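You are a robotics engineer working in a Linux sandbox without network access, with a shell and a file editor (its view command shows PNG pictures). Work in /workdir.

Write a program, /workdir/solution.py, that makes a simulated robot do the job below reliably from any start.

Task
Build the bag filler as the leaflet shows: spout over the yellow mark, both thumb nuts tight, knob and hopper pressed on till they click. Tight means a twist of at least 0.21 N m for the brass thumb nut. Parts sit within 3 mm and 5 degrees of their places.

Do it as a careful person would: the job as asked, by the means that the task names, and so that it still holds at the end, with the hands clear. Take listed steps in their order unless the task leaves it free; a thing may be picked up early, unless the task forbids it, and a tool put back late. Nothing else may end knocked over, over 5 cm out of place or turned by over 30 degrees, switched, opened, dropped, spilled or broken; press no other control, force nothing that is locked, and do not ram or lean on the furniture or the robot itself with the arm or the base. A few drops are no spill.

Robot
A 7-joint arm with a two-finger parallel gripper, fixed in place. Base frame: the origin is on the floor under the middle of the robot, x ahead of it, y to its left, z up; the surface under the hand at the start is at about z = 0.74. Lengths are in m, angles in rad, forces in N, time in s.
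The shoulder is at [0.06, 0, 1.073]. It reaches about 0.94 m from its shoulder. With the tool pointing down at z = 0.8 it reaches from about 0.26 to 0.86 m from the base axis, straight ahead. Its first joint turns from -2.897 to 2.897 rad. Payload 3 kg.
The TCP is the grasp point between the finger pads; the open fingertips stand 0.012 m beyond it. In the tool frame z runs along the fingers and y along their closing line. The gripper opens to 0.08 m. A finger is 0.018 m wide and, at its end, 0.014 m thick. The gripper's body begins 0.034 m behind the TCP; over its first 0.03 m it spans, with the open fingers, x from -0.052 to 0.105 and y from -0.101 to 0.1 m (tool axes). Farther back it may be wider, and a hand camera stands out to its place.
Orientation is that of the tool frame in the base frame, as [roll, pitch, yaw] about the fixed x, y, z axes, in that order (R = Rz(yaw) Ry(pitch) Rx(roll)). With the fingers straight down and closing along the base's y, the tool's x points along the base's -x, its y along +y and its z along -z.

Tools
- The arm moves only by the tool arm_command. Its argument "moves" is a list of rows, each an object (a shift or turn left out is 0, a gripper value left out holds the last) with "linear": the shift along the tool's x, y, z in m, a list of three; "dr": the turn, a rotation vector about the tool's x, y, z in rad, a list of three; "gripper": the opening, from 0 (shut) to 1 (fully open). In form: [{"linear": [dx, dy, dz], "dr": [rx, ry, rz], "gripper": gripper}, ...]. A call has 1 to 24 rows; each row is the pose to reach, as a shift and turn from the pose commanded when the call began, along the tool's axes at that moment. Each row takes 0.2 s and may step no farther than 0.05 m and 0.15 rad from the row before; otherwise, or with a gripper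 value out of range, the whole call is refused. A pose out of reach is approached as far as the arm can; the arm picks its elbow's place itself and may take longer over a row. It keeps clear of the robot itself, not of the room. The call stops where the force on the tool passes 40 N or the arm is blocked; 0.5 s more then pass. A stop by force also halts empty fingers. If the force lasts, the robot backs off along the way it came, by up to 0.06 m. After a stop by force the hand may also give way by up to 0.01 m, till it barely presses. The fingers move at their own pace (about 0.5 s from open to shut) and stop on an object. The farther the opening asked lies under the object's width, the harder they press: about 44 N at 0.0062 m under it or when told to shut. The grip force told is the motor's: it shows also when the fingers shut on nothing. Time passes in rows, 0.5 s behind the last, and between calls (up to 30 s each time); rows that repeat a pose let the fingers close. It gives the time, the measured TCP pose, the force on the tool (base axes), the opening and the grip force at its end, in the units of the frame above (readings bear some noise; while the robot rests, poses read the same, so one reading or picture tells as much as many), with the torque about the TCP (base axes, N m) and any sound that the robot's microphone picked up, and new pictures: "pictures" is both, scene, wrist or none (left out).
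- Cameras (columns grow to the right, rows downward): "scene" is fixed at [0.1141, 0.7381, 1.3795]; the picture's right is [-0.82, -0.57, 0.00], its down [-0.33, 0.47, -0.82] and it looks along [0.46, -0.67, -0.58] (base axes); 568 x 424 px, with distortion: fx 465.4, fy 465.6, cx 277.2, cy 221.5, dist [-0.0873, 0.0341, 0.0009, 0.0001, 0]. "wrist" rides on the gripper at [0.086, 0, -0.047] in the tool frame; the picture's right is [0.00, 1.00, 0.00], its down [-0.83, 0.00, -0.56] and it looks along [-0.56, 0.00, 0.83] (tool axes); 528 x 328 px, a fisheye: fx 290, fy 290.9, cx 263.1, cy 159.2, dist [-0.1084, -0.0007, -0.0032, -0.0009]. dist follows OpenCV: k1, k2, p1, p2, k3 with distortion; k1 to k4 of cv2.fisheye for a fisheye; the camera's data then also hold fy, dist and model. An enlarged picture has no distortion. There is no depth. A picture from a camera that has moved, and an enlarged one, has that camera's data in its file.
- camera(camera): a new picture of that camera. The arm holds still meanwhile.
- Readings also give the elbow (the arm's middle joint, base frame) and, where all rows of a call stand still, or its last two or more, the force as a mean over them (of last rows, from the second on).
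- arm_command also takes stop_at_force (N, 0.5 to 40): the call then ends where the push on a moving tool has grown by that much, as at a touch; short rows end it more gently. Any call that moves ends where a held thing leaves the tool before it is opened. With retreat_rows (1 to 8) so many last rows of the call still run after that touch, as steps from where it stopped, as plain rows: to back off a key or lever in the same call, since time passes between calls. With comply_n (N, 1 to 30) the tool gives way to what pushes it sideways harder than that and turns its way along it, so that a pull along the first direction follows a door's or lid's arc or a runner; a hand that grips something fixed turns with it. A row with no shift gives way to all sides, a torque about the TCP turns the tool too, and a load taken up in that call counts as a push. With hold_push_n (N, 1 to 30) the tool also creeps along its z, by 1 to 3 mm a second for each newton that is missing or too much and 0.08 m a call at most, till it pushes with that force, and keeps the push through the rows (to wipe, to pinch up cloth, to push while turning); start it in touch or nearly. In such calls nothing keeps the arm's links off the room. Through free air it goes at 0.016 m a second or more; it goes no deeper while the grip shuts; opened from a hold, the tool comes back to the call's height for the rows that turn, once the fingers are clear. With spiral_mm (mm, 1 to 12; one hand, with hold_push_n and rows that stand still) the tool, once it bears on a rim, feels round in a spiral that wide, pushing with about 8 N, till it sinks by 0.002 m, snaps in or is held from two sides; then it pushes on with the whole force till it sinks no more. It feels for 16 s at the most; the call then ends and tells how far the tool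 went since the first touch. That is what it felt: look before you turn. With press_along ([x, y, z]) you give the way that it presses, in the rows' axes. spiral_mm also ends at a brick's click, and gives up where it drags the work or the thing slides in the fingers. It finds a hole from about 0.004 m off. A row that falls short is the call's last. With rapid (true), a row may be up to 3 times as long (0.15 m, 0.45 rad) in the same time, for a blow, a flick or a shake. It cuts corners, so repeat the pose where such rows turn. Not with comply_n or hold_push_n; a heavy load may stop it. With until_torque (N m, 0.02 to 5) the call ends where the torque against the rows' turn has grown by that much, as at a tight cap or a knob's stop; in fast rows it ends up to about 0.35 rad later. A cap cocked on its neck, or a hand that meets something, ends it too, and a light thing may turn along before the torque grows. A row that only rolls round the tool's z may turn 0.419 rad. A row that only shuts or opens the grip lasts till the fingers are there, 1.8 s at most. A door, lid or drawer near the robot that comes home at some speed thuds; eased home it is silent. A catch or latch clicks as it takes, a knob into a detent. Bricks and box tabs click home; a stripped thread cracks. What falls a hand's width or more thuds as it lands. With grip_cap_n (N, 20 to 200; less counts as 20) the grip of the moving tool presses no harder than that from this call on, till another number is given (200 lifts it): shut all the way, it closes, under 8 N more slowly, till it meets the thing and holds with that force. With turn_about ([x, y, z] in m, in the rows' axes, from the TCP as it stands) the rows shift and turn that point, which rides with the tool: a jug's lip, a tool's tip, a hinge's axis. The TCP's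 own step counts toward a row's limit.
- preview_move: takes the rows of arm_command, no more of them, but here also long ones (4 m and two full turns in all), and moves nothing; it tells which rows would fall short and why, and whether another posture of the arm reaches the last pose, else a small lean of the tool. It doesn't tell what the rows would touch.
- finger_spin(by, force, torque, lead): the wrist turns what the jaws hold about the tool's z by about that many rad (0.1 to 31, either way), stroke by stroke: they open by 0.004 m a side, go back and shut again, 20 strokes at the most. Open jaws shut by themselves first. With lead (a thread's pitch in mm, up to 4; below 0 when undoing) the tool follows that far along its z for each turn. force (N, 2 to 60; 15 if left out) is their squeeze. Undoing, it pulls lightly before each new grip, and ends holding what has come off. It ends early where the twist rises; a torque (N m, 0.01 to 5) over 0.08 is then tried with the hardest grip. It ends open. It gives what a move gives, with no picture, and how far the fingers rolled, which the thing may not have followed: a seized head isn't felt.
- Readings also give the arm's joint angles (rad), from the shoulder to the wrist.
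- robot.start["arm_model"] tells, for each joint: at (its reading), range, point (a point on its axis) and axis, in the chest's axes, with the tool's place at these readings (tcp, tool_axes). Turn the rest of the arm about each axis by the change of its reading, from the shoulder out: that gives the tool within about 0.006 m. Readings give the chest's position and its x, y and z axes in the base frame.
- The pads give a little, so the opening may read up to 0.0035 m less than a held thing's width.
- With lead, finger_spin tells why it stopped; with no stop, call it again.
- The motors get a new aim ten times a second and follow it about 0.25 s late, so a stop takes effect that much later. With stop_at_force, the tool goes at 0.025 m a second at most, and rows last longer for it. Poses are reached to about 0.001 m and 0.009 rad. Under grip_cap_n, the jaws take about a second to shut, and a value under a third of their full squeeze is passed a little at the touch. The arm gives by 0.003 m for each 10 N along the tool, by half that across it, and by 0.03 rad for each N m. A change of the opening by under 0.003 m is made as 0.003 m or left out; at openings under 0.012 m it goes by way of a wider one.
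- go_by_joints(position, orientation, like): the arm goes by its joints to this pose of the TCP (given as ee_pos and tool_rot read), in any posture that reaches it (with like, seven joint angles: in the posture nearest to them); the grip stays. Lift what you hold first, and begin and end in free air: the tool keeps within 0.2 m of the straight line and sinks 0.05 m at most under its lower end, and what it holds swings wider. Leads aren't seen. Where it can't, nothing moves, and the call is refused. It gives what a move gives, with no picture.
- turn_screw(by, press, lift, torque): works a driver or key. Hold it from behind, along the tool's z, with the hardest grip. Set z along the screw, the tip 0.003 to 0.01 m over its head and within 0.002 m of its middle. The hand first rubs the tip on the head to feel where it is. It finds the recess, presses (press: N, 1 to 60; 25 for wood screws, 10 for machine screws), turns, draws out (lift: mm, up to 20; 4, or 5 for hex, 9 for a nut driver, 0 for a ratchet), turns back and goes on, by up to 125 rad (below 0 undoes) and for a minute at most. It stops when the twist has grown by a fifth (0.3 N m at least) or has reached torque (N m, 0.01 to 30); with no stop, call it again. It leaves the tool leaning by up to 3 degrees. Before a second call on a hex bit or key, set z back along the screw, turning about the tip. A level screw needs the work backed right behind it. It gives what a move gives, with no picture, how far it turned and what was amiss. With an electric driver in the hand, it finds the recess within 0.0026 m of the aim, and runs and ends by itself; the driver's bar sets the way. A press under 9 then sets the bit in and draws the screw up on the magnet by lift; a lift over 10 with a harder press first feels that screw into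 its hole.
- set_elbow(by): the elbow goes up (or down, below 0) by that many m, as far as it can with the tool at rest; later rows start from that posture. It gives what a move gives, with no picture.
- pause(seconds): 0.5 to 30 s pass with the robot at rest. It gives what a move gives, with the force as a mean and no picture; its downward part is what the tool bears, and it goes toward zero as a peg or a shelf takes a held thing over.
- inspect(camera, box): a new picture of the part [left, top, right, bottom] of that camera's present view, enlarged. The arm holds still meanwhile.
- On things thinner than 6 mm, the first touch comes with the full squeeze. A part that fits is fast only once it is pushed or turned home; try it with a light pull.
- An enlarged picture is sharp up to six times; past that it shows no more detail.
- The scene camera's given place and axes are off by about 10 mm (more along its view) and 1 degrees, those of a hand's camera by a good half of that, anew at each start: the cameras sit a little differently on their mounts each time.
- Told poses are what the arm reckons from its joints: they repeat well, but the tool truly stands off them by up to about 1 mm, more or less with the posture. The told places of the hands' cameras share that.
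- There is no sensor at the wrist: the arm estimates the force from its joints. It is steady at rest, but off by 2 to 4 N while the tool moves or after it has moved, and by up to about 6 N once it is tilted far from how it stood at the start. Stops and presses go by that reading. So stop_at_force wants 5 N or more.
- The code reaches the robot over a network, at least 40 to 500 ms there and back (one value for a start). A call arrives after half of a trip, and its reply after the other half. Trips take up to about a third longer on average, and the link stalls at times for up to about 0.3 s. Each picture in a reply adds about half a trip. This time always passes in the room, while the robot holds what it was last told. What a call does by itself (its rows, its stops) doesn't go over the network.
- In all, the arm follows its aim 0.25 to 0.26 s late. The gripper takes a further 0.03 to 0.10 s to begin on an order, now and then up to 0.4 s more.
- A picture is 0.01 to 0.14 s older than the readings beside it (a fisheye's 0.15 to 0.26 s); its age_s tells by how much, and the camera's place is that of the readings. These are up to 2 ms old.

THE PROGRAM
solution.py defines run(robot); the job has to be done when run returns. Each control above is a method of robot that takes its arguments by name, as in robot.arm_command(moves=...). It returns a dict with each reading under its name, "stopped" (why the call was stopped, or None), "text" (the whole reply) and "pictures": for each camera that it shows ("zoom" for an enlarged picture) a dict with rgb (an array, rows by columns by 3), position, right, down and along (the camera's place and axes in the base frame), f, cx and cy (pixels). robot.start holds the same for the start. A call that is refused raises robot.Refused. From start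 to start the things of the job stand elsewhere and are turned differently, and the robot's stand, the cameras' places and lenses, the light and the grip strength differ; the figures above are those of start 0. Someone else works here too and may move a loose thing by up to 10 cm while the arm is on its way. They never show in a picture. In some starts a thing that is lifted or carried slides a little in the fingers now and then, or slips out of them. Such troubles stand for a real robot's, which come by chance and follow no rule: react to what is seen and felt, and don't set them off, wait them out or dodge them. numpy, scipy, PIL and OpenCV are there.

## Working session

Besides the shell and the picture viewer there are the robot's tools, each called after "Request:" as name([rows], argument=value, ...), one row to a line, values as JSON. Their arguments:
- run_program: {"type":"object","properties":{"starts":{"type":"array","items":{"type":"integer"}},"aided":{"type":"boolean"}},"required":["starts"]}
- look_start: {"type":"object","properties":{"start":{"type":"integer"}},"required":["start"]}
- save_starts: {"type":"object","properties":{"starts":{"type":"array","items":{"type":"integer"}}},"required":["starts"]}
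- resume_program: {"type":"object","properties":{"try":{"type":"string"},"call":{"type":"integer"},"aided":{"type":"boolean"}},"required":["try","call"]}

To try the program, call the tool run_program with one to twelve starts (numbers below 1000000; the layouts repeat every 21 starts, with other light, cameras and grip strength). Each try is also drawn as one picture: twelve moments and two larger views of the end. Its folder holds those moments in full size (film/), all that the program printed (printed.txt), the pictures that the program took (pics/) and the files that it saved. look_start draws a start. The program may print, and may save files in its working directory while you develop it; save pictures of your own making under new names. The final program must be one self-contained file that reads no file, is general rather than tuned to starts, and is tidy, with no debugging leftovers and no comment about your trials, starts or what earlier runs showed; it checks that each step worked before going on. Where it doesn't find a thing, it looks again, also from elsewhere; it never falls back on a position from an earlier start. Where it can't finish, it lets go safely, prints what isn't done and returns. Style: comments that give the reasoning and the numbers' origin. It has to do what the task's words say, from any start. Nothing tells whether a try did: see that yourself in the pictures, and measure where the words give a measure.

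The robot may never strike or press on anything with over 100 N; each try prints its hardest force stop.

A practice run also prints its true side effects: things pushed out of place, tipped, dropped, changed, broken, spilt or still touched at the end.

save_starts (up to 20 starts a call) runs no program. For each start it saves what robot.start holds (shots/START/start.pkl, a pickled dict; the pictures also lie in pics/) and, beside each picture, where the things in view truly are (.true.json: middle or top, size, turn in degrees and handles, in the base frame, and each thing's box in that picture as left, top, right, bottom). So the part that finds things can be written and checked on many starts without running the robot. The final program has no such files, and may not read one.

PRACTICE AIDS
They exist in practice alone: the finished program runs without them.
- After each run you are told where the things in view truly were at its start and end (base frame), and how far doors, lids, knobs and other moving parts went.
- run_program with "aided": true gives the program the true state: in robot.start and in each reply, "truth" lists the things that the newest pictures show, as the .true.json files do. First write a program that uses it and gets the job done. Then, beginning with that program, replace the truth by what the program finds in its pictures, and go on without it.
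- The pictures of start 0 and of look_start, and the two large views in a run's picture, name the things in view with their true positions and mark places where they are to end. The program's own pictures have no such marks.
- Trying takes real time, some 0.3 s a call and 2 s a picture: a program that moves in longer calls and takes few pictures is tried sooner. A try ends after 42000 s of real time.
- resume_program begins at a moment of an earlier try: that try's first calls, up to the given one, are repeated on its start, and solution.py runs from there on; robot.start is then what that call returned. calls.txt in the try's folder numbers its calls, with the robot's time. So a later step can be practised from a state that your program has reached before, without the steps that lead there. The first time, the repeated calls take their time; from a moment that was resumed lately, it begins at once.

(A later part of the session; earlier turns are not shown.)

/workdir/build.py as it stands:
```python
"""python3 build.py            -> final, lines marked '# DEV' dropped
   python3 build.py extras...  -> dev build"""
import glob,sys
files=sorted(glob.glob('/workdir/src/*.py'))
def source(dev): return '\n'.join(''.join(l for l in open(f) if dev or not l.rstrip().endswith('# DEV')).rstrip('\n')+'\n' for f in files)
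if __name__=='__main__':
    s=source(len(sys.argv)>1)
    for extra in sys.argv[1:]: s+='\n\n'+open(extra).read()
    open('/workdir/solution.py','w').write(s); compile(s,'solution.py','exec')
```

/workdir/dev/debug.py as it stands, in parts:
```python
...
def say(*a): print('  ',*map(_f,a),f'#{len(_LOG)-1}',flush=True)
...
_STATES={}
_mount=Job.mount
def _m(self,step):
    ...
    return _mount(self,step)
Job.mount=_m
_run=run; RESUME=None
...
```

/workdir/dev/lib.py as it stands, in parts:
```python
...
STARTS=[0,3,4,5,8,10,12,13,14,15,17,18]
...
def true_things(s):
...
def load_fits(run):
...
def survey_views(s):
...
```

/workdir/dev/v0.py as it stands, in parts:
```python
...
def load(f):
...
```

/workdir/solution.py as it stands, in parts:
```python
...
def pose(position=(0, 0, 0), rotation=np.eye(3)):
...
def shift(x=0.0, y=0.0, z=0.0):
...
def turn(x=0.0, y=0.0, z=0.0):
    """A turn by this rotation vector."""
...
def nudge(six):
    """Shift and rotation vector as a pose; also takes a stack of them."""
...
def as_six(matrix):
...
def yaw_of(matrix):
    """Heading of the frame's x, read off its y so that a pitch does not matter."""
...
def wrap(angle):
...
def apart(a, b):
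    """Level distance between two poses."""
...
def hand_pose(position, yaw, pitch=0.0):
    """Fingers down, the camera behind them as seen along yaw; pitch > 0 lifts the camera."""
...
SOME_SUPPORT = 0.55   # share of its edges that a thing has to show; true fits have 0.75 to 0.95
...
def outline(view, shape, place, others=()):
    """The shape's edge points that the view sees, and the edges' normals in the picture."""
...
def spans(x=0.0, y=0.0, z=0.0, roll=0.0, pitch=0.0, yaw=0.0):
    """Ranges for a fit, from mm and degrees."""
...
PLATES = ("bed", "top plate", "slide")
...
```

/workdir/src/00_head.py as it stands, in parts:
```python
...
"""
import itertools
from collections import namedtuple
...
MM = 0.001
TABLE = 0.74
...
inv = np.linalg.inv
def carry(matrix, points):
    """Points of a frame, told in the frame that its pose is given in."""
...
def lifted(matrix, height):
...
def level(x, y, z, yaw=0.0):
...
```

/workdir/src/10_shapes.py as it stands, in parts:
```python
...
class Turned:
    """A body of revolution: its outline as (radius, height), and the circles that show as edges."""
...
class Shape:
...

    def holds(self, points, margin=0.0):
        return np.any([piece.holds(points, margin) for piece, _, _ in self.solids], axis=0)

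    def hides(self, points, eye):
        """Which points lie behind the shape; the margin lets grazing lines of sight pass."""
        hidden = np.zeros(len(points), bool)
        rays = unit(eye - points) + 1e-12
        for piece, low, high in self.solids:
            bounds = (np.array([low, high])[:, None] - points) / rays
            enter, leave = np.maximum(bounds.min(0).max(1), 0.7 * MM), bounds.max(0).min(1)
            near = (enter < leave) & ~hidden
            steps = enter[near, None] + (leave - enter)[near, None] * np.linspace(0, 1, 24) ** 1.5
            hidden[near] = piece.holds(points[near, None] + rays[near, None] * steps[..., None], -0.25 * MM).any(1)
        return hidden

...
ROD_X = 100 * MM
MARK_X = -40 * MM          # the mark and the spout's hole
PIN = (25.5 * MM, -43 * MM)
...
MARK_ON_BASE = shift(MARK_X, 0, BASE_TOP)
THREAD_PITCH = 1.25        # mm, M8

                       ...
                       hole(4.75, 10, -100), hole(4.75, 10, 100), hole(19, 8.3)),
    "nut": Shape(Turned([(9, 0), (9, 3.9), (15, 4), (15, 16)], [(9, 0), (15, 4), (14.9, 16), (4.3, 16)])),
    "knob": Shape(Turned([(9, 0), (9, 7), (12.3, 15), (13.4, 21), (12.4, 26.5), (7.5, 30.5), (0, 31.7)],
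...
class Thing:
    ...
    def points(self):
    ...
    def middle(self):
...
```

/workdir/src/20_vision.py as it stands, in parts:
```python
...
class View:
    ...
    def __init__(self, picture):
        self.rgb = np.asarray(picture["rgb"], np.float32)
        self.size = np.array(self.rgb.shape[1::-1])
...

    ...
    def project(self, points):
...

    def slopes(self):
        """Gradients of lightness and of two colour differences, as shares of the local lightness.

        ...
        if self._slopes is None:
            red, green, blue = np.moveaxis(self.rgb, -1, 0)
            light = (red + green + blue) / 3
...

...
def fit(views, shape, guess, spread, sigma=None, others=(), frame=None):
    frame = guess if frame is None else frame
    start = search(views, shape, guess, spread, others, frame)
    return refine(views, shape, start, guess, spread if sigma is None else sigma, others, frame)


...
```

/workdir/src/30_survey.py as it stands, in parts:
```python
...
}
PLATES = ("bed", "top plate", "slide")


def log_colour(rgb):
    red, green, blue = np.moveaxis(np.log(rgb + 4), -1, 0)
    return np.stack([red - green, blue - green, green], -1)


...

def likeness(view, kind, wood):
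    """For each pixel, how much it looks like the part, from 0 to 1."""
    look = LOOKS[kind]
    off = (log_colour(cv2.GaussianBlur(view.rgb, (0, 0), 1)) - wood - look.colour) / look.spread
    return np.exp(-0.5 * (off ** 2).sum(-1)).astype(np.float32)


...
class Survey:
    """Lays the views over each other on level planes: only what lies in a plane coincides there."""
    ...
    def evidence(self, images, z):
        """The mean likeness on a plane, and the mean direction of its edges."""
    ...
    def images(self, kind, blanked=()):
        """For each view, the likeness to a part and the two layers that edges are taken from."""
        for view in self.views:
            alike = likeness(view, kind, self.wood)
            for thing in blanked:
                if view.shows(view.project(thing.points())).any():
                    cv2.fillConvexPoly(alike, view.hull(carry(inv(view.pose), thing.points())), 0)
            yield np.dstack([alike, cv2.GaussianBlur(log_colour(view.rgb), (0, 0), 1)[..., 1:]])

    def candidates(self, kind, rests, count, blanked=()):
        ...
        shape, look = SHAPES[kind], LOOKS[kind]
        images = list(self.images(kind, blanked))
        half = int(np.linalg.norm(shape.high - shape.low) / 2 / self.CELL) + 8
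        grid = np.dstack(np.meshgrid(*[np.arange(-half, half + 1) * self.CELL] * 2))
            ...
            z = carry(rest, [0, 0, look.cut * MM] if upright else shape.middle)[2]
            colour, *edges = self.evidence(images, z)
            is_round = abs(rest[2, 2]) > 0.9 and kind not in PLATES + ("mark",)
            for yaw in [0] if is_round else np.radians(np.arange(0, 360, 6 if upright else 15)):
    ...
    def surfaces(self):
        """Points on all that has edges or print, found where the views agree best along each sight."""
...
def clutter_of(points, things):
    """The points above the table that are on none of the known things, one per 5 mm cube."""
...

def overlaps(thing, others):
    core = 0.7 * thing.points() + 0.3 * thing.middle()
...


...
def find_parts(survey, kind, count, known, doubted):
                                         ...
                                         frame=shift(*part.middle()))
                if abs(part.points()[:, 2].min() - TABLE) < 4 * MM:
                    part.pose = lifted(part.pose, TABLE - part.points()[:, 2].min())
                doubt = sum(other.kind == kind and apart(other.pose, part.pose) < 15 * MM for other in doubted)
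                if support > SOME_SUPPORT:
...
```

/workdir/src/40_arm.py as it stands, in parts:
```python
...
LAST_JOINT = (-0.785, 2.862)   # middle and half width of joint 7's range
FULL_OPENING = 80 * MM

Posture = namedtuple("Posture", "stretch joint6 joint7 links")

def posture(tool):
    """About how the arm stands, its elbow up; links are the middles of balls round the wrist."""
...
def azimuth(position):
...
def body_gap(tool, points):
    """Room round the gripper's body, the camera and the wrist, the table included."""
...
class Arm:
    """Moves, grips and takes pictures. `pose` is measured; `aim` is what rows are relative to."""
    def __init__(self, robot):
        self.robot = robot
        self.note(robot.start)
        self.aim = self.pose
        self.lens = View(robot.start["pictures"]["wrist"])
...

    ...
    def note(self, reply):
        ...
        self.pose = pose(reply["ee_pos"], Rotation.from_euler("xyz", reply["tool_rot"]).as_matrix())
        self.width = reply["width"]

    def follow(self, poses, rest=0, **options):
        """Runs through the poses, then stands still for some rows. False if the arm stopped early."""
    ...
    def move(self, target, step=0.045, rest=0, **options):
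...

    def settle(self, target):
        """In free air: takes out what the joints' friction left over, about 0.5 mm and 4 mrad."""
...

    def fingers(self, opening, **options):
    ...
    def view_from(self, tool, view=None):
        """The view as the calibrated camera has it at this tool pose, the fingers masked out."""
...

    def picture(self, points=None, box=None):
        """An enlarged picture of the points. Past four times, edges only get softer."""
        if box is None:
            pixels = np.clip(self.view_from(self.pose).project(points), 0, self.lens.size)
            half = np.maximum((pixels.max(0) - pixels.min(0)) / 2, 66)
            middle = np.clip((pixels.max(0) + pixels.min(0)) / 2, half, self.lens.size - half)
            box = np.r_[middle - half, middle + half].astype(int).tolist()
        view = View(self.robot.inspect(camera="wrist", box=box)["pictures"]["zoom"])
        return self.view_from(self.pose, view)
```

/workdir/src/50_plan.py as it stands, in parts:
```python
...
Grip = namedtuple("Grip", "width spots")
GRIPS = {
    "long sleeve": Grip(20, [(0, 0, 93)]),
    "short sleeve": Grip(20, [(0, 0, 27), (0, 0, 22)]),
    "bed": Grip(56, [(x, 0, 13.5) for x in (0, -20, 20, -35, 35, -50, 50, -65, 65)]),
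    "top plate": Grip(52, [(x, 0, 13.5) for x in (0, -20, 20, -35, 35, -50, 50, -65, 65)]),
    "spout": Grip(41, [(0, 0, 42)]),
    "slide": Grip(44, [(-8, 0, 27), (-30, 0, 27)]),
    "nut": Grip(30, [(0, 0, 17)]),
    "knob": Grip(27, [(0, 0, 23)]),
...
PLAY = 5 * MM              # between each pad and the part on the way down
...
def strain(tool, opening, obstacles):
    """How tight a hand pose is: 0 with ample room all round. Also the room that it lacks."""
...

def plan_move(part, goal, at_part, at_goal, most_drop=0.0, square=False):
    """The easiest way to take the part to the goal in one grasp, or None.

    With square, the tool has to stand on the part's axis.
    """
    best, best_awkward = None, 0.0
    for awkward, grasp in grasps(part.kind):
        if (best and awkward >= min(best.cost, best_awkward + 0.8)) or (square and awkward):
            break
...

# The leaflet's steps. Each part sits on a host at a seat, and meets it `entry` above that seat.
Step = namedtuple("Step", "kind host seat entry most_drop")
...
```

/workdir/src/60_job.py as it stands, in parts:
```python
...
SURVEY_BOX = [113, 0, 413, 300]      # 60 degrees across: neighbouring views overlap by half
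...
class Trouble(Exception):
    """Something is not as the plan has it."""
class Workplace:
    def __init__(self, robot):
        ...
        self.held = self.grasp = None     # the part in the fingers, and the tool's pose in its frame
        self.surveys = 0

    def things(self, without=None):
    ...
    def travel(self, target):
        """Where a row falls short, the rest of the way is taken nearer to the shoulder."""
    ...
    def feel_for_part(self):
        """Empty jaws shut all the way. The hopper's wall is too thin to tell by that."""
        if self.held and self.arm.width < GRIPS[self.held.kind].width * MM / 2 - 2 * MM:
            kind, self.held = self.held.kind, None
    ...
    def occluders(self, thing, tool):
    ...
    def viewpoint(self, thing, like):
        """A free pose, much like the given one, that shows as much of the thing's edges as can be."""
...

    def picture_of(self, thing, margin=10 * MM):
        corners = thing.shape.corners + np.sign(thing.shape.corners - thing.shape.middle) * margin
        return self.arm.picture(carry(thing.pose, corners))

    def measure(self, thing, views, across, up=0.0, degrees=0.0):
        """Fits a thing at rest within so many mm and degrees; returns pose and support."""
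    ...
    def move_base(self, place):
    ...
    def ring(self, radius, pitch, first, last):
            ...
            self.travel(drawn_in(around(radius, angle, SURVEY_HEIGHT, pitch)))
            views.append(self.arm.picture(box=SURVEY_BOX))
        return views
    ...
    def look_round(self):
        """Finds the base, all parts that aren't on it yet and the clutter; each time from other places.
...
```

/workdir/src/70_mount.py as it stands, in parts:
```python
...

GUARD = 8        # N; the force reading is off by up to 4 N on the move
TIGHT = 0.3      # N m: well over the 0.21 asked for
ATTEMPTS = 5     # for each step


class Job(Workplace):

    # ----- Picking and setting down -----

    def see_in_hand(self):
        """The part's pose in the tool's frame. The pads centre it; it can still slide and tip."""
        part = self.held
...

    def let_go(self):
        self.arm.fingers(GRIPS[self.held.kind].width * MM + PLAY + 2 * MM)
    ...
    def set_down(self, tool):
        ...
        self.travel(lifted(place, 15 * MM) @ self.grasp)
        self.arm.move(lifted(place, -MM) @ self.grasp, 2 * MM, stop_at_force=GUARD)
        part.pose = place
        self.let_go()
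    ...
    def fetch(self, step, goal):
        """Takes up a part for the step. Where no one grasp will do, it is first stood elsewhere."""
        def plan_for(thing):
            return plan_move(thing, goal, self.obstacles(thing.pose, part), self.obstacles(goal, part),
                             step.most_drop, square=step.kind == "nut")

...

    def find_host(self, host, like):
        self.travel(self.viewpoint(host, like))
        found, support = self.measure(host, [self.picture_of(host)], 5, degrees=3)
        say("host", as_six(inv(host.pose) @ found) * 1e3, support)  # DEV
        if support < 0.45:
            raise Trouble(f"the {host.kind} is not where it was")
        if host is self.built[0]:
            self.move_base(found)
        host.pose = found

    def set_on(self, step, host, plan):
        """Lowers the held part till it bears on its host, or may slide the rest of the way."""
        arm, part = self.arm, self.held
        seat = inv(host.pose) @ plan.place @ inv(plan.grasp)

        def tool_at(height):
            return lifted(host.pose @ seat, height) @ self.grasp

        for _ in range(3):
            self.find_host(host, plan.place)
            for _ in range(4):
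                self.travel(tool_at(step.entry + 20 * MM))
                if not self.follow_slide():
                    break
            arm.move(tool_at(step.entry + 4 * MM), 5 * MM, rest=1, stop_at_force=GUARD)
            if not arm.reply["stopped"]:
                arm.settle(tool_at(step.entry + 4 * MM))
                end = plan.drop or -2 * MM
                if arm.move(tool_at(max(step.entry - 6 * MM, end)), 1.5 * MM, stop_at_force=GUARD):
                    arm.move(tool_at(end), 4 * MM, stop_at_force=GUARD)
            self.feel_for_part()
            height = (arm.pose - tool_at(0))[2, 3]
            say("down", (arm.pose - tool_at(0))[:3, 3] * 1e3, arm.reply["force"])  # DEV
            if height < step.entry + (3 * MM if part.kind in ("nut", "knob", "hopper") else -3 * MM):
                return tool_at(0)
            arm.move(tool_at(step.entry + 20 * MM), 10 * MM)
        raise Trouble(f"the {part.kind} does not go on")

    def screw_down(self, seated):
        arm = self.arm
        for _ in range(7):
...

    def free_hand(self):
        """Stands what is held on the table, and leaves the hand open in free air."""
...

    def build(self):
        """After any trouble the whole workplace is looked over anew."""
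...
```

```bash
cd /workdir
python3 - <<'E'
p='src/10_shapes.py'; s=open(p).read()
s=s.replace('''            enter, leave = np.maximum(bounds.min(0).max(1), 0.7 * MM), bounds.max(0).min(1)
''','''            enter = np.maximum(bounds.min(0).max(1), 0.7 * MM)
            leave = np.minimum(bounds.max(0).min(1), np.linalg.norm(eye - points, axis=1))
''')
open(p,'w').write(s)
p='src/20_vision.py'; s=open(p).read()
s=s.replace('np.asarray(picture["rgb"], np.float32)','np.asarray(picture["rgb"], np.uint8)')
s=s.replace("red, green, blue = np.moveaxis(self.rgb, -1, 0)","red, green, blue = np.moveaxis(self.rgb.astype(np.float32), -1, 0)")
s=s.replace('''    def slopes(self):''','''    def cropped(self, points):
        """The part of the view round these points."""
        pixels = self.project(points)
        low = np.clip(pixels.min(0) - 12, 0, self.size - 24).astype(int)
        high = np.clip(pixels.max(0) + 12, low + 24, self.size).astype(int)
        part = copy.copy(self)
        part.rgb, part.usable = (image[low[1]:high[1], low[0]:high[0]] for image in (self.rgb, self.usable))
        part.size, part.centre = high - low, self.centre - low
        return part

    def slopes(self):''')
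s=s.replace('''    frame = guess if frame is None else frame
''','''    frame = guess if frame is None else frame
    margin = np.linalg.norm(spread[:3]) + np.linalg.norm(spread[3:]) * np.linalg.norm(shape.high - shape.low)
    views = [view.cropped(carry(guess, shape.grown(margin))) for view in views]
''')
open(p,'w').write(s)
p='src/10_shapes.py'; s=open(p).read()
s=s.replace('''    def holds(self, points, margin=0.0):
        return np.any''','''    def grown(self, margin):
        return self.corners + np.sign(self.corners - self.middle) * margin

    def holds(self, points, margin=0.0):
        return np.any''')
open(p,'w').write(s)
p='src/00_head.py'; s=open(p).read()
s=s.replace("import itertools","import copy\nimport itertools")
open(p,'w').write(s)
p='src/30_survey.py'; s=open(p).read()
s=s.replace("np.log(rgb + 4)","np.log(rgb + np.float32(4))")
s=s.replace("off = (log_colour(cv2.GaussianBlur(view.rgb, (0, 0), 1)) - wood - look.colour) / look.spread\n    return np.exp(-0.5 * (off ** 2).sum(-1)).astype(np.float32)","off = (colours - np.float32(wood + look.colour)) / np.float32(look.spread)\n    return np.exp(-0.5 * (off ** 2).sum(-1))")
s=s.replace("def likeness(view, kind, wood):","def likeness(colours, kind, wood):")
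s=s.replace("            alike = likeness(view, kind, self.wood)\n","            colours = cv2.GaussianBlur(log_colour(view.rgb), (0, 0), 1)\n            alike = likeness(colours, kind, self.wood)\n")
s=s.replace("yield np.dstack([alike, cv2.GaussianBlur(log_colour(view.rgb), (0, 0), 1)[..., 1:]])","yield np.dstack([alike, colours[..., 1:]])")
s=s.replace("        images = list(self.images(kind, blanked))\n","").replace("self.evidence(images, z)\n            is_round","self.evidence(self.images(kind, blanked), z)\n            is_round")
s=s.replace('''                if abs(part.points()[:, 2].min() - TABLE) < 4 * MM:
                    part.pose = lifted(part.pose, TABLE - part.points()[:, 2].min())
''','''                part.pose = grounded(part, others)
''')
s=s.replace('''def overlaps(''','''def grounded(part, others):
    """The pose, set on what the part must rest on: the views tell its height only to 2 mm."""
    foot = part.points()[:, 2].min()
    plumb = np.c_[np.tile(part.middle()[:2], (60, 1)), TABLE + (np.arange(60) + 0.5) * 0.5 * MM]
    tops = [plumb[other.shape.holds(carry(inv(other.pose), plumb)), 2].max(initial=0) + 0.25 * MM for other in others]
    grounds = [top for top in tops if abs(top - foot) < 5 * MM] or [TABLE, TABLE + PEG_BOARD]
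    return lifted(part.pose, min(np.array(grounds) - foot, key=abs))


def overlaps(''')
s=s.replace('PLATES = ("bed", "top plate", "slide")','PLATES = ("bed", "top plate", "slide")\nPEG_BOARD = 8 * MM')
open(p,'w').write(s)
E
cd dev; cat > t_x.py <<'E'
from lib import *
L=load_fits('010_start0')
def mk(b,r,rb,top): return Shape(Turned([(9,0),(9,b-.1),(r,b),(r,top)],[(9,0),(r,b),(r-.1,top),(rb,top)]))
for b,r,rb,top in itertools.product((4,5,6),(14.6,15),(4.3,),(16,)):
    sh=mk(b,r,rb,top); out=[]
    for i in (42,45,50,43,46,51):
        e=L[i]; f,su=fit(e['views'],sh,e['guess'],e['spread'],e['sigma'],e['others'],e['frame'])
        d=(inv(e['frame'])[:3,:3]@(f-e['guess'])[:3,3])*1e3
        out.append(f"{su:.2f}[{d[0]:.1f} {d[2] if i in(43,46,51) else d[1]:.1f}]")
    print(b,r,*out)
E
python3 t_x.py; /usr/bin/time -f '%M kB' python3 t_id.py 0 5 10 3 2>&1 | cut -c1-200
```

```text
4 14.6 0.80[0.2 0.9] 0.81[0.2 0.4] 0.75[0.6 0.7] 0.86[-1.4 0.9] 0.90[-3.8 1.8] 0.89[-2.2 1.8]
4 15 0.60[0.2 0.9] 0.57[0.2 0.3] 0.62[0.4 1.0] 0.91[-1.2 0.9] 0.92[-5.4 2.8] 0.95[-3.8 2.8]
5 14.6 0.92[0.2 0.9] 0.83[0.2 0.4] 0.78[0.6 0.7] 0.93[-1.2 0.8] 0.98[-0.5 0.1] 0.94[0.9 0.1]
5 15 0.66[0.0 0.9] 0.59[0.2 0.4] 0.56[0.6 0.7] 0.95[-1.3 0.9] 0.99[-1.5 0.7] 0.96[-0.3 0.9]
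6 14.6 0.77[0.1 0.9] 0.75[0.2 0.4] 0.70[0.6 0.7] 0.60[-2.3 1.3] 0.84[3.2 -1.9] 0.83[4.4 -1.8]
6 15 0.72[0.8 0.9] 0.70[0.2 0.0] 0.74[0.4 1.1] 0.69[-2.0 1.2] 0.83[2.1 -1.2] 0.78[3.1 -0.9]
bash: line 159: /usr/bin/time: No such file or directory
```

```bash
cd /workdir; python3 - <<'E'
p='src/10_shapes.py'; s=open(p).read()
s=s.replace('''Turned([(9, 0), (9, 3.9), (15, 4), (15, 16)], [(9, 0), (15, 4), (14.9, 16), (4.3, 16)])''','''Turned([(9, 0), (9, 4.9), (14.6, 5), (14.6, 16)], [(9, 0), (14.6, 5), (14.5, 16), (4.3, 16)])''')
s=s.replace("THREAD_PITCH = 1.25        # mm, M8","THREAD_PITCH = 1.25 * MM   # M8")
open(p,'w').write(s)

p='src/50_plan.py'; s=open(p).read()
s=s.replace('"nut": Grip(30,','"nut": Grip(29.5,')
s=s.replace('''def plan_move(part, goal, at_part, at_goal, most_drop=0.0, square=False):
    """The easiest way to take the part to the goal in one grasp, or None.

    With square, the tool has to stand on the part's axis.
    """''','''def plan_move(part, goal, at_part, at_goal, most_drop=0.0):
    """The easiest way to take the part to the goal in one grasp, or None."""''')
s=s.replace("        if (best and awkward >= min(best.cost, best_awkward + 0.8)) or (square and awkward):","        if best and awkward >= min(best.cost, best_awkward + 0.8):")
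i=s.index("# The leaflet's steps.")
s=s[:i]+'''# The leaflet's steps (heights in mm). A part meets its host `entry` above its seat there, and may
# be let go as much as `most_drop` above it. Screwing or pressing then takes it `sink` deeper.
Step = namedtuple("Step", "kind host seat entry most_drop sink")
STEPS = [Step(kind, host, shift(x, y, z * MM), *np.array(heights) * MM) for kind, host, x, y, z, *heights in (
    ("long sleeve", "base", -ROD_X, 0, 14, 160, 50, 0),
    ("long sleeve", "base", ROD_X, 0, 14, 160, 50, 0),
    ("bed", "base", 0, 0, 109, 65, 26, 0),
    ("spout", "bed", MARK_X, 0, -30.5, 30, 24, 0),
    ("short sleeve", "base", -ROD_X, 0, 119, 55, 20, 0),
    ("short sleeve", "base", ROD_X, 0, 119, 55, 20, 0),
    ("slide", "bed", 0, 0, 10, 6, 2, 0),
    ("top plate", "base", 0, 0, 146, 28, 0, 0),
    ("nut", "base", -ROD_X, 0, 163, 11, 3, 7),
    ("nut", "base", ROD_X, 0, 163, 11, 3, 7),
    ("knob", "slide", *PIN, 20, 12, 3, 2),
    ("hopper", "top plate", 0, 0, 2.5, 7.5, 0, 1.5),
    ("lid", "hopper", 0, 0, 71.5, 6, 0, 0))]
'''
open(p,'w').write(s)

p='src/40_arm.py'; s=open(p).read()
s=s.replace('''        self.robot = robot
        self.note(robot.start)''','''        self.robot = robot
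        self.clicked = False
        self.note(robot.start)''')
s=s.replace('''        self.width = reply["width"]
''','''        self.width = reply["width"]
        self.clicked |= any(sound in str(reply.get("heard")) for sound in ("snap", "click"))
''')
s=s.replace('''    def settle(self''','''    def probe(self, target, step):
        """A move that ends at a touch. The reading also jumps in free air, so a stop is tried twice."""
        return any(self.move(target, step, rest=1, stop_at_force=GUARD) for _ in range(2))

    def spiral(self):
        """From a touch on a rim, feels round for the hole and sinks into it."""
        down = (self.pose[:3, :3].T @ [0, 0, -1]).tolist()
        self.note(self.robot.arm_command(moves=[{}] * 3, hold_push_n=GUARD, spiral_mm=4, press_along=down))
        self.aim = self.pose

    def roll(self, angle, step, lead=0.0, opening=None, **options):
        """Turns about the tool's z, advancing by the lead for each turn; False if it was stopped."""
        angles = np.linspace(0, angle, int(abs(angle) / step) + 2)
        rows = [{"linear": [0, 0, lead * a / (2 * np.pi)], "dr": [0, 0, a]} for a in angles.tolist()]
        if opening is not None:
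            rows[0]["gripper"] = opening / FULL_OPENING
        self.note(self.robot.arm_command(moves=rows, **options))
        self.aim = self.pose if self.reply["stopped"] else self.aim @ pose(rows[-1]["linear"]) @ turn(z=angle)
        return not self.reply["stopped"]

    def settle(self''')
s=s.replace('''FULL_OPENING = 80 * MM
''','''FULL_OPENING = 80 * MM
GUARD = 8                  # N that end a guarded move; the reading is off by up to 4 N on the way
''')
s=s.replace('''    def picture(self, points=None, box=None):
        """An enlarged picture of the points. Past four times, edges only get softer."""
        if box is None:
            pixels = np.clip(self.view_from(self.pose).project(points), 0, self.lens.size)
            half = np.maximum((pixels.max(0) - pixels.min(0)) / 2, 66)
            middle = np.clip((pixels.max(0) + pixels.min(0)) / 2, half, self.lens.size - half)
            box = np.r_[middle - half, middle + half].astype(int).tolist()
        view''','''    def box_round(self, points):
        """The part of the picture with these points. Enlarged past four times, edges only get softer."""
        pixels = np.clip(self.view_from(self.pose).project(points), 0, self.lens.size)
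        half = np.maximum((pixels.max(0) - pixels.min(0)) / 2, 66)
        middle = np.clip((pixels.max(0) + pixels.min(0)) / 2, half, self.lens.size - half)
        return np.r_[middle - half, middle + half].astype(int).tolist()

    def picture(self, box):
        view''')
open(p,'w').write(s)

p='src/60_job.py'; s=open(p).read()
s=s.replace("self.arm.picture(box=SURVEY_BOX)","self.arm.picture(SURVEY_BOX)")
s=s.replace('''    def picture_of(self, thing, margin=10 * MM):
        corners = thing.shape.corners + np.sign(thing.shape.corners - thing.shape.middle) * margin
        return self.arm.picture(carry(thing.pose, corners))
''','''    def picture_of(self, thing, margin=8 * MM):
        """Takes in the edges that show from here, and a margin round them."""
        arm = self.arm
        edges = outline(arm.view_from(arm.pose), thing.shape, thing.pose, self.occluders(thing, arm.pose))[0]
        points = carry(thing.pose, edges if len(edges) else thing.shape.corners)
        return arm.picture(arm.box_round(np.vstack([points + margin * way for way in (*np.eye(3), *-np.eye(3))])))
''')
s=s.replace('''        """Empty jaws shut all the way. The hopper's wall is too thin to tell by that."""
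        if self.held and self.arm.width < GRIPS[self.held.kind].width * MM / 2 - 2 * MM:''','''        """Empty jaws shut all the way."""
        if self.held and self.arm.width < 0.4 * self.held_width - 0.2 * MM:''')
s=s.replace('''        self.surveys = 0
''','''        self.held_width = 0.0
        self.surveys = 0
''',1)
open(p,'w').write(s)

p='src/70_mount.py'; s=open(p).read()
s=s.replace('''GUARD = 8        # N; the force reading is off by up to 4 N on the move
TIGHT = 0.3      # N m: well over the 0.21 asked for
''','''TIGHT = 0.4      # N m: the 0.21 asked for, plus the 0.19 by which the reading wanders
''')
i=s.index("    def see_in_hand"); j=s.index("    def let_go")
s=s[:i]+'''    def see_in_hand(self, expected, may_have_moved):
        """The part's pose in the tool's frame. The pads centre it, but it can slide and tip.

        A round part's tilt is hard to see, so a change has to fit clearly better than none.
        """
        part, tool = self.held, self.arm.pose
        part.pose = tool @ expected
        views = [self.picture_of(part, 12 * MM)]
        twist = 0.7 * (part.kind in PLATES)
        found, support = fit(views, part.shape, part.pose, spans(1.5, 1, 1.5, yaw=twist),
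                             spans(0.5, 0.5, 0.5, pitch=0.2, yaw=twist), frame=tool)
        if may_have_moved:
            for reach in (6, 16):
                other, rival = fit(views, part.shape, part.pose, spans(reach, 1, reach, pitch=reach, yaw=twist), frame=tool)
                if rival > support + 0.12:
                    found, support = other, rival
        return inv(tool) @ found, support

    def follow_slide(self):
        """Corrects the grasp by what the part has moved since it was gripped; True if it has.

        Comparing with the first sight cancels the fit's bias along the line of sight.
        """
        seen, support = self.see_in_hand(self.first_sight, True)
        change = inv(self.first_sight) @ seen
        corners = self.held.shape.corners
        moved = np.linalg.norm(carry(change, corners) - corners, axis=1).max() > 1.2 * MM
        say("slide", as_six(seen @ inv(self.first_sight)) * 1e3, support, moved)  # DEV
        if support < 0.55 * self.first_support:
            raise Trouble(f"the {self.held.kind} is no longer as it was gripped")
        if moved:
            self.grasp, self.first_sight = inv(change) @ self.grasp, seen
        return moved

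    def pick(self, part, plan):
        arm = self.arm
        part.pose = plan.pick @ inv(plan.grasp)
        rise = part.points()[:, 2].max() + 35 * MM - plan.pick[2, 3]
        arm.fingers(plan.opening)
        self.travel(lifted(plan.pick, rise))
        found, support = self.measure(part, [self.picture_of(part, 10 * MM)], 6, degrees=4)
        say("hover", (found - part.pose)[:3, 3] * 1e3, support, part.points()[:, 2].min())  # DEV
        if support < 0.5:
            self.doubted.append(part)
            raise Trouble(f"the {part.kind} is not where it was seen")
        part.pose = found
        tool = part.pose @ plan.grasp
        if arm.probe(lifted(tool, 15 * MM), 12 * MM):
            arm.settle(lifted(tool, 15 * MM))
            arm.probe(tool, 4 * MM)
        if np.linalg.norm((arm.pose - tool)[:3, 3]) > 2.5 * MM:
            raise Trouble(f"the fingers did not get round the {part.kind}")
        arm.fingers(0, grip_cap_n=30 if part.kind == "hopper" else 200)   # its wall is thin plastic
        say("grip", arm.width * 1e3, arm.reply["gripper_force"], arm.reply["force"], as_six(inv(tool) @ arm.pose) * 1e3)  # DEV
        if abs(arm.width - GRIPS[part.kind].width * MM + MM) > 3.5 * MM or arm.width < 0.5 * MM:
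            arm.fingers(plan.opening)
            self.doubted.append(part)
            raise Trouble(f"what the fingers felt was not the {part.kind}")
        # Where the hand stands off its aim, the part lies that much off, unless the pads centre it.
        self.grasp = plan.grasp @ nudge(as_six(inv(tool) @ arm.pose) * [1, 0, 1, 0, 1, 0])
        self.held, self.held_width = part, arm.width
        self.first_sight, self.first_support = self.see_in_hand(inv(self.grasp), False)
        say("first", as_six(self.first_sight @ self.grasp) * 1e3, self.first_support)  # DEV
        arm.move(lifted(tool, 30 * MM), 10 * MM)   # slowly off a peg (22 mm high) that it may stand on
        self.feel_for_part()

'''+s[j:]
s=s.replace("        self.arm.move(lifted(place, -MM) @ self.grasp, 2 * MM, stop_at_force=GUARD)\n","        self.arm.probe(lifted(place, -MM) @ self.grasp, 2 * MM)\n        self.feel_for_part()\n")
s=s.replace('''self.obstacles(goal, part),
                             step.most_drop, square=step.kind == "nut")''','''self.obstacles(goal, part), step.most_drop)''')
i=s.index("    def find_host"); j=s.index("    def free_hand")
s=s[:i]+'''    def find_host(self, host, like):
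        """One view errs by about 1 mm, so a small difference is only taken in part."""
        self.travel(self.viewpoint(host, like))
        found, support = self.measure(host, [self.picture_of(host)], 6, degrees=3)
        change = inv(host.pose) @ found
        say("host", as_six(change) * 1e3, support)  # DEV
        if support < 0.42:
            raise Trouble(f"the {host.kind} is not where it was")
        if np.abs(carry(change, host.shape.corners) - host.shape.corners).max() < 3 * MM:
            found = host.pose @ nudge(0.4 * as_six(change))
        if host is self.built[0]:
            self.move_base(found)
        host.pose = found

    def lower(self, seated, step, drop):
        """Lowers the held part from over its entry; True once it is past that."""
        arm = self.arm
        end = drop or -2 * MM
        inside = max(step.entry - 4 * MM, drop + 1.5 * MM)

        def height():
            return arm.pose[2, 3] - seated[2, 3]

        if not arm.probe(lifted(seated, step.entry + 4 * MM), 5 * MM):
            return False
        arm.settle(lifted(seated, step.entry + 4 * MM))
        if not arm.probe(lifted(seated, max(step.entry - 7 * MM, end)), 1.5 * MM) and height() > inside:
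            self.feel_for_part()
            arm.spiral()
            say("spiral", (arm.pose - seated)[:3, 3] * 1e3)  # DEV
        # From here on the host leads: going on from where it has pushed the hand eases the side load.
        for _ in range(3):
            if not drop + 1.5 * MM < height() <= inside:
                break
            arm.move(lifted(arm.pose, end - height()), 4 * MM, rest=1, stop_at_force=GUARD)
        self.feel_for_part()
        say("down", (arm.pose - seated)[:3, 3] * 1e3, arm.reply["force"])  # DEV
        return height() <= inside

    def set_on(self, step, host, plan):
        seat = inv(host.pose) @ plan.place @ inv(plan.grasp)
        for _ in range(3):
            self.find_host(host, plan.place)
            for _ in range(4):
                self.travel(lifted(host.pose @ seat, step.entry + 20 * MM) @ self.grasp)
                if not self.follow_slide():
                    break
            if self.lower(host.pose @ seat @ self.grasp, step, plan.drop):
                return self.let_go()
            self.arm.move(lifted(self.arm.aim, 20 * MM), 10 * MM)
        raise Trouble(f"the {step.kind} does not go on")

    def sits(self, part, entry):
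        """Looks whether the part is at its seat; a slanting sight shows its height.

        If not, a second view from the side tells where it has caught.
        """
        views = []
        for twist in (0, 1.5):
            self.travel(self.viewpoint(part, hand_pose((0, 0, 0), yaw_of(self.arm.aim) + twist, -0.3)))
            views.append(self.picture_of(part, 8 * MM + twist * entry / 2))
            found, support = self.measure(part, views[-1:], 3, degrees=2)
            say("check", as_six(inv(part.pose) @ found) * 1e3, support)  # DEV
            if support > SOME_SUPPORT and apart(found, part.pose) < 2.8 * MM:
                return True
        found, support = fit(views, part.shape, lifted(part.pose, entry / 2), spans(10, 10, entry / 2 / MM + 4, 8, 8, 3),
                             others=self.occluders(part, self.arm.pose))
        say("caught", as_six(inv(part.pose) @ found) * 1e3, support)  # DEV
        if support < 0.45:
            raise Trouble(f"the {part.kind} is not on its seat")
        seat, part.pose = part.pose, found
        return np.linalg.norm((found - seat)[:3, 3]) < 3 * MM and found[2, 2] > np.cos(0.07)

    def place(self, step):
        host = next(thing for thing in self.built if thing.kind == step.host)
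        for _ in range(3):
            plan = self.fetch(step, host.pose @ step.seat)
            part, self.arm.clicked = self.held, False
            self.set_on(step, host, plan)
            part.pose = host.pose @ step.seat
            if self.sits(part, step.entry):
                self.loose.remove(part)
                self.built.append(part)
                self.unfastened = step.sink > 0
                return
        raise Trouble(f"the {step.kind} keeps catching")

    # ----- Fastening -----

    def screw_down(self, nut, sink):
        """Runs the nut down in long strokes of the wrist, then tightens it.

        The least grip slips round a seated nut before the twist can do harm, so it serves for the
        quick strokes. The tightening is slow, at the full grip, and has to be felt twice running.
        """
        arm = self.arm
        middle = carry(nut.pose, [0, 0, 20 * MM - sink])   # the pads span the wheel all the way down
        half_stroke, opening = LAST_JOINT[1] - 0.4, GRIPS["nut"].width * MM + 2 * PLAY
        start = hand_pose(middle, azimuth(middle) - LAST_JOINT[0])
        arm.fingers(opening)
        self.travel(lifted(start, 25 * MM))
        arm.settle(lifted(start, 25 * MM))
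        if not arm.probe(start, 5 * MM):
            raise Trouble("the fingers did not get round the nut")

        def turn_back(to):
            """Opens and rolls to this angle from the start, undoing the stroke's lead."""
            turned = wrap(yaw_of(start) - yaw_of(arm.aim))
            arm.roll(to - turned, 0.41, opening=opening)
            arm.settle(start @ turn(z=to))

        needed = sink / THREAD_PITCH * 2 * np.pi / (2 * half_stroke)
        for stroke in range(1, int(2.5 * needed)):
            turn_back(-half_stroke)
            free = arm.roll(2 * half_stroke, 0.41, THREAD_PITCH, 0, grip_cap_n=20, until_torque=0.3)
            say("stroke", stroke, (arm.pose - start)[:3, 3] * 1e3, arm.width * 1e3, arm.reply["force"], arm.reply["ft_torque"][2])  # DEV
            if arm.width < 25 * MM:
                arm.fingers(opening)
                raise Trouble("the nut is not between the fingers")
            if stroke > needed or (not free and stroke > needed - 2):
                for _ in range(2):
                    turn_back(wrap(yaw_of(start) - yaw_of(arm.aim)) - 1.0 if yaw_of(inv(start) @ arm.aim) > 0 else 0)
                    arm.fingers(0, grip_cap_n=200)
                    if arm.roll(0.9, 0.04, THREAD_PITCH, until_torque=TIGHT) or "torque" not in arm.reply["stopped"]:
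                        break
                else:
                    arm.fingers(opening)
                    return
        arm.fingers(opening)
        raise Trouble("the nut does not get tight")

    def press_home(self, part):
        """Presses with the fingertips, shut on the knob and spread on the hopper's rim, till it clicks."""
        arm = self.arm
        opening = 73 * MM if part.kind == "hopper" else 0.0
        touch = carry(part.pose, [0, 0, part.shape.height + 12 * MM])
        obstacles = self.obstacles(part.pose, part)
        tool = min(filter(reachable, (hand_pose(touch, yaw_of(arm.aim) + twist) for twist in np.arange(8) * np.pi / 4)),
                   key=lambda tool: strain(tool, opening, obstacles)[0], default=None)
        if tool is None:
            raise Trouble(f"the {part.kind} is out of reach")
        arm.fingers(opening, grip_cap_n=20)
        self.travel(lifted(tool, 15 * MM))
        arm.settle(lifted(tool, 15 * MM))
        arm.probe(tool, 3 * MM)
        # The arm gives like a spring of 2 to 3 N per mm, so each stage adds some 10 N, up to 45 N.
        for depth in np.arange(6, 23, 4) * MM:
            if arm.clicked or not arm.move(lifted(tool, -depth), 1.5 * MM, rest=1):
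                break
            say("press", (arm.pose - tool)[:3, 3] * 1e3, arm.reply["force"])  # DEV
        arm.aim = lifted(tool, arm.aim[2, 3] - tool[2, 3])
        arm.move(lifted(tool, 20 * MM), 8 * MM)
        if not arm.clicked:
            raise Trouble(f"the {part.kind} did not click")

    def fasten(self, step):
        part = self.built[-1]
        if part.kind == "nut":
            self.screw_down(part, step.sink)
            self.arm.move(lifted(self.arm.aim, 30 * MM), 15 * MM)
        elif not self.arm.clicked:
            self.press_home(part)
        part.pose = lifted(part.pose, -step.sink)
        self.unfastened = False

    # ----- The whole -----

'''+s[j:]
s=s.replace('''class Job(Workplace):
''','''class Job(Workplace):
    def __init__(self, robot):
        super().__init__(robot)
        self.first_sight = self.first_support = None   # of the held part, right after the grip
        self.unfastened = False                        # the last part has yet to be screwed or pressed
''')
i=s.index("    def build(self)")
s=s[:i]+'''    def steps_left(self):
        return STEPS[max(len(self.built) - 1 - self.unfastened, 0):]

    def build(self):
        """After any trouble the whole workplace is looked over anew."""
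        troubles = 0
        while self.steps_left() and troubles < ATTEMPTS:
            step = self.steps_left()[0]
            try:
                if troubles or not self.surveys:
                    self.free_hand()
                    self.look_round()
                if not self.unfastened:
                    self.place(step)
                if self.unfastened:
                    self.fasten(step)
                troubles = 0
            except (Trouble, self.arm.robot.Refused) as trouble:
                print(f"Trouble with the {step.kind}: {trouble}.")
                troubles += 1


def run(robot):
    job = Job(robot)
    job.build()
    try:
        job.free_hand()
    except (Trouble, robot.Refused) as trouble:
        print(f"The hand could not be put out of the way: {trouble}.")
    left = [step.kind for step in job.steps_left()]
    print(f"Not done: {', '.join(left)}." if left else "The bag filler is built.")
'''
open(p,'w').write(s)
E
sed -i 's/_mount=Job.mount/_mount=Job.place/; s/^Job.mount=_m/Job.place=_m/' dev/debug.py; sed -n '/def screw_down/,/def press_home/p' src/70_mount.py | head -5; python3 build.py dev/debug.py && python3 -m pyflakes solution.py 2>&1 | head
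```

```text
    def screw_down(self, nut, sink):
        """Runs the nut down in long strokes of the wrist, then tightens it.

        The least grip slips round a seated nut before the twist can do harm, so it serves for the
        quick strokes. The tightening is slow, at the full grip, and has to be felt twice running.
python3.13: No module named pyflakes
```

```bash
cd /workdir; python3 - <<'E'
p='src/70_mount.py'; s=open(p).read()
i=s.index("        def turn_back(to):"); j=s.index("    def press_home")
s=s[:i]+'''        def turn_back(to):
            arm.roll(to - yaw_of(inv(start) @ arm.aim), 0.41, opening)

        def holds_against(twist):
            turn_back(0)
            arm.fingers(0, grip_cap_n=200)
            return not arm.roll(0.9, 0.04, until_torque=twist) and "torque" in arm.reply["stopped"]

        needed = sink / THREAD_PITCH * np.pi / half_stroke
        tight = False
        for stroke in range(1, int(2 * needed)):
            turn_back(-half_stroke)
            free = arm.roll(2 * half_stroke, 0.41, 0, grip_cap_n=20, until_torque=0.3)
            say("stroke", stroke, (arm.pose - start)[:3, 3] * 1e3, arm.width * 1e3, arm.reply["force"], arm.reply["ft_torque"][2])  # DEV
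            if arm.width < 25 * MM:
                break
            if stroke > needed - (0 if free else 2):
                # A weak grip may slip before the reading has grown by the whole margin.
                twist = TIGHT if stroke < needed + 4 else 0.3
                tight = holds_against(twist) and holds_against(twist)
                if tight:
                    break
        arm.fingers(opening)
        arm.move(lifted(arm.aim, 30 * MM), 15 * MM)
        if not tight:
            raise Trouble("the nut does not get tight")

'''+s[j:]
s=s.replace("        arm.aim = lifted(tool, arm.aim[2, 3] - tool[2, 3])\n","")
s=s.replace('''            self.screw_down(part, step.sink)
            self.arm.move(lifted(self.arm.aim, 30 * MM), 15 * MM)
''','''            self.screw_down(part, step.sink)
''')
s=s.replace('''        part.pose = lifted(part.pose, -step.sink)
        self.unfastened = False
''','''        before = part.pose
        part.pose = lifted(before, -step.sink)
        try:
            self.unfastened = part.kind == "nut" and not self.sits(part, step.sink)
        finally:
            if self.unfastened:
                part.pose = before
        if self.unfastened:
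            raise Trouble("the nut has stuck before its seat")
''')
open(p,'w').write(s)
p='src/40_arm.py'; s=open(p).read()
s=s.replace('''    def roll(self, angle, step, lead=0.0, opening=None, **options):
        """Turns about the tool's z, advancing by the lead for each turn; False if it was stopped."""''','''    def roll(self, angle, step, opening=None, **options):
        """Sets the opening, then turns about the tool's z along the rods' thread. False if stopped."""''').replace("lead * a /","THREAD_PITCH * a /")
s=s.replace('''        self.clicked |= any(sound in str(reply.get("heard")) for sound in ("snap", "click"))''','''        heard = reply["text"].partition("heard:")[2].partition("\\n")[0]
        self.clicked |= "snap" in heard or "click" in heard''')
open(p,'w').write(s)
p='src/50_plan.py'; s=open(p).read()
s=s.replace("-30.5, 30, 24, 0","-30.5, 40, 26, 0")
open(p,'w').write(s)
E
cat > dev/t_mock.py <<'E'
from lib import *
import os,resource
VERB=os.environ.get('V')
def say(*a):
    if a[0]=='plan': OUT.append(f"{CUR[0][:3]}{a[2][0]:.0f}/{a[2][1]:.0f}"+(f"d{a[3]:.0f}" if a[3] else ''))
    if a[0]=='aside': OUT.append(f"ASIDE-{a[1][:3]}{a[3]:.0f}")
CUR=[None]; OUT=[]
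class R:
    Refused=ZeroDivisionError
    def __init__(s,st): s.start=st; s.T=pose(st['ee_pos'],Rotation.from_euler('xyz',st['tool_rot']).as_matrix()); s.w=.08; s.n=0; s.t=0; s.worst=(1,None); s.far=0
    def arm_command(s,moves,**k):
        assert 1<=len(moves)<=24,len(moves); T0=s.T; s.n+=1; s.t+=.2*len(moves)+.8
        for m in moves:
            T=T0@nudge(np.r_[m.get('linear',[0,0,0]),m.get('dr',[0,0,0])]); d=as_six(inv(s.T)@T)
            assert np.linalg.norm(d[:3])<=.05 and (np.linalg.norm(d[3:])<=.15 or (np.linalg.norm(d[3:5])<1e-6 and abs(d[5])<.419)),d
            s.T=T; p=posture(T); s.far=max(s.far,p.stretch); assert abs(p.joint7-LAST_JOINT[0])<LAST_JOINT[1]-.1,p.joint7
            if 'gripper' in m: s.w=max(m['gripper']*.08,(GRIPS[CUR[0]].width-1)*MM if m['gripper']==0 else 0)
            g=body_gap(T,JOB.obstacles(T))
            if g<s.worst[0]: s.worst=(round(g,4),CUR[0])
        stop='torque' if k.get('until_torque',0)>=.4 else None
        return dict(ee_pos=s.T[:3,3],tool_rot=Rotation.from_matrix(s.T[:3,:3]).as_euler('xyz'),width=s.w,stopped=stop,text='heard: snap' if s.w<.027 and len(moves)==4 or s.w>.07 else '',force=[0,0,0],ft_torque=[0,0,0],gripper_force=44,clock=s.t)
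def fit(views,shape,guess,*a,**k): return guess,.9
_real_pic=Arm.picture
for s in map(int,sys.argv[1:]):
    f=f'/workdir/dev/world{s}.pkl'; T=true_things(s)
    for t in T:
        if t.pose[2,2]<.9: t.pose=level(*t.middle()[:2],.75,yaw_of([x for x in T if x.kind=='top plate'][0].pose)+1.45)@turn(y=np.pi/2)@shift(z=-.0135)
    if not os.path.exists(f):
        if s in STARTS: vs,b=survey_views(s); S=Survey(vs); pickle.dump((clutter_of(S.surfaces(),T),S.bare),open(f,'wb'))
        else: continue
    cl,bare=pickle.load(open(f,'rb'))
    def look(self): self.surveys+=1; self.built=self.built or [t for t in T if t.kind=='base']; self.loose=[t for t in T if t not in self.built]; self.clutter,self.bare=cl,bare
    Workplace.look_round=look; Arm.picture=lambda s,b:None
    if 'pk' not in globals(): pk=Job.pick; pl=Job.place
    def pick(self,part,plan): CUR[0]=part.kind; pk(self,part,plan)
    def place(self,step): CUR[0]=step.kind; pl(self,step)
    Job.pick=pick; Job.place=place; OUT.clear(); t0=time.time()
    r=R(pickle.load(open(f'/workdir/shots/{s}/start.pkl','rb'))); JOB=Job(r); JOB.build()
    print(s,' '.join(OUT),'| left',len(JOB.steps_left()),'calls',r.n,'sim',round(r.t),'gap',r.worst[0],r.worst[1],'far',round(r.far,3),'cpu',round(time.time()-t0),'MB',resource.getrusage(0).ru_maxrss//1024,flush=True)
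E
cd dev; (python3 t_mock.py 0 3 4 5 8 10 > a.txt 2>&1 &  python3 t_mock.py 12 13 14 15 17 18 > b.txt 2>&1; wait); cut -c1-330 a.txt b.txt
```

```text
Traceback (most recent call last):
  File "/workdir/dev/t_mock.py", line 29, in <module>
    if s in STARTS: vs,b=survey_views(s); S=Survey(vs); pickle.dump((clutter_of(S.surfaces(),T),S.bare),open(f,'wb'))
                         ~~~~~~~~~~~~^^^
  File "/workdir/dev/lib.py", line 70, in survey_views
    m,b=pickle.load(open('/workdir/dev/cal.pkl','rb'))[s]; a=_A(pickle.load(open(f'/workdir/shots/{s}/start.pkl','rb')),m); vs=[]
                                                             ~~^^^^^^^^^^^^^^^^^^^^^^^^^^^^^^^^^^^^^^^^^^^^^^^^^^^^^^^^^^^
  File "/workdir/dev/lib.py", line 68, in __init__
    s.note(st); s.lens=View(st['pictures']['wrist']); s.told_mount=inv(s.pose)@s.lens.told; s.mount_error=m
    ~~~~~~^^^^
  File "/workdir/src/40_arm.py", line 131, in note
    self.clicked |= "snap" in heard or "click" in heard
    ^^^^^^^^^^^^
AttributeError: '_A' object has no attribute 'clicked'
Traceback (most recent call last):
  File "/workdir/dev/t_mock.py", line 29, in <module>
    if s in STARTS: vs,b=survey_views(s); S=Survey(vs); pickle.dump((clutter_of(S.surfaces(),T),S.bare),open(f,'wb'))
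                         ~~~~~~~~~~~~^^^
  File "/workdir/dev/lib.py", line 70, in survey_views
    m,b=pickle.load(open('/workdir/dev/cal.pkl','rb'))[s]; a=_A(pickle.load(open(f'/workdir/shots/{s}/start.pkl','rb')),m); vs=[]
                                                             ~~^^^^^^^^^^^^^^^^^^^^^^^^^^^^^^^^^^^^^^^^^^^^^^^^^^^^^^^^^^^
  File "/workdir/dev/lib.py", line 68, in __init__
    s.note(st); s.lens=View(st['pictures']['wrist']); s.told_mount=inv(s.pose)@s.lens.told; s.mount_error=m
    ~~~~~~^^^^
  File "/workdir/src/40_arm.py", line 131, in note
    self.clicked |= "snap" in heard or "click" in heard
    ^^^^^^^^^^^^
AttributeError: '_A' object has no attribute 'clicked'
```

```bash
cd /workdir/dev; sed -i 's/s.note(st); s.lens/s.clicked=False; s.note(st); s.lens/' lib.py; (python3 t_mock.py 0 3 4 5 8 10 > a.txt 2>&1 &  python3 t_mock.py 12 13 14 15 17 18 > b.txt 2>&1; wait); cut -c1-330 a.txt b.txt
```

```text
Traceback (most recent call last):
  File "/workdir/dev/t_mock.py", line 38, in <module>
    r=R(pickle.load(open(f'/workdir/shots/{s}/start.pkl','rb'))); JOB=Job(r); JOB.build()
                                                                              ~~~~~~~~~^^
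  File "/workdir/src/70_mount.py", line 360, in build
    self.place(step)
    ~~~~~~~~~~^^^^^^
  File "/workdir/dev/t_mock.py", line 36, in place
    def place(self,step): CUR[0]=step.kind; pl(self,step)
                                            ~~^^^^^^^^^^^
  File "/workdir/src/70_mount.py", line 236, in place
    plan = self.fetch(step, host.pose @ step.seat)
  File "/workdir/src/70_mount.py", line 146, in fetch
    say("plan", plan.cost, np.degrees([pitch_of(plan.pick), pitch_of(plan.place)]), plan.drop * 1e3, posture(plan.pick).stretch * 1e3)  # DEV
    ^^^
NameError: name 'say' is not defined
Traceback (most recent call last):
  File "/workdir/dev/t_mock.py", line 38, in <module>
    r=R(pickle.load(open(f'/workdir/shots/{s}/start.pkl','rb'))); JOB=Job(r); JOB.build()
                                                                              ~~~~~~~~~^^
  File "/workdir/src/70_mount.py", line 360, in build
    self.place(step)
    ~~~~~~~~~~^^^^^^
  File "/workdir/dev/t_mock.py", line 36, in place
    def place(self,step): CUR[0]=step.kind; pl(self,step)
                                            ~~^^^^^^^^^^^
  File "/workdir/src/70_mount.py", line 236, in place
    plan = self.fetch(step, host.pose @ step.seat)
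  File "/workdir/src/70_mount.py", line 146, in fetch
    say("plan", plan.cost, np.degrees([pitch_of(plan.pick), pitch_of(plan.place)]), plan.drop * 1e3, posture(plan.pick).stretch * 1e3)  # DEV
    ^^^
NameError: name 'say' is not defined
```

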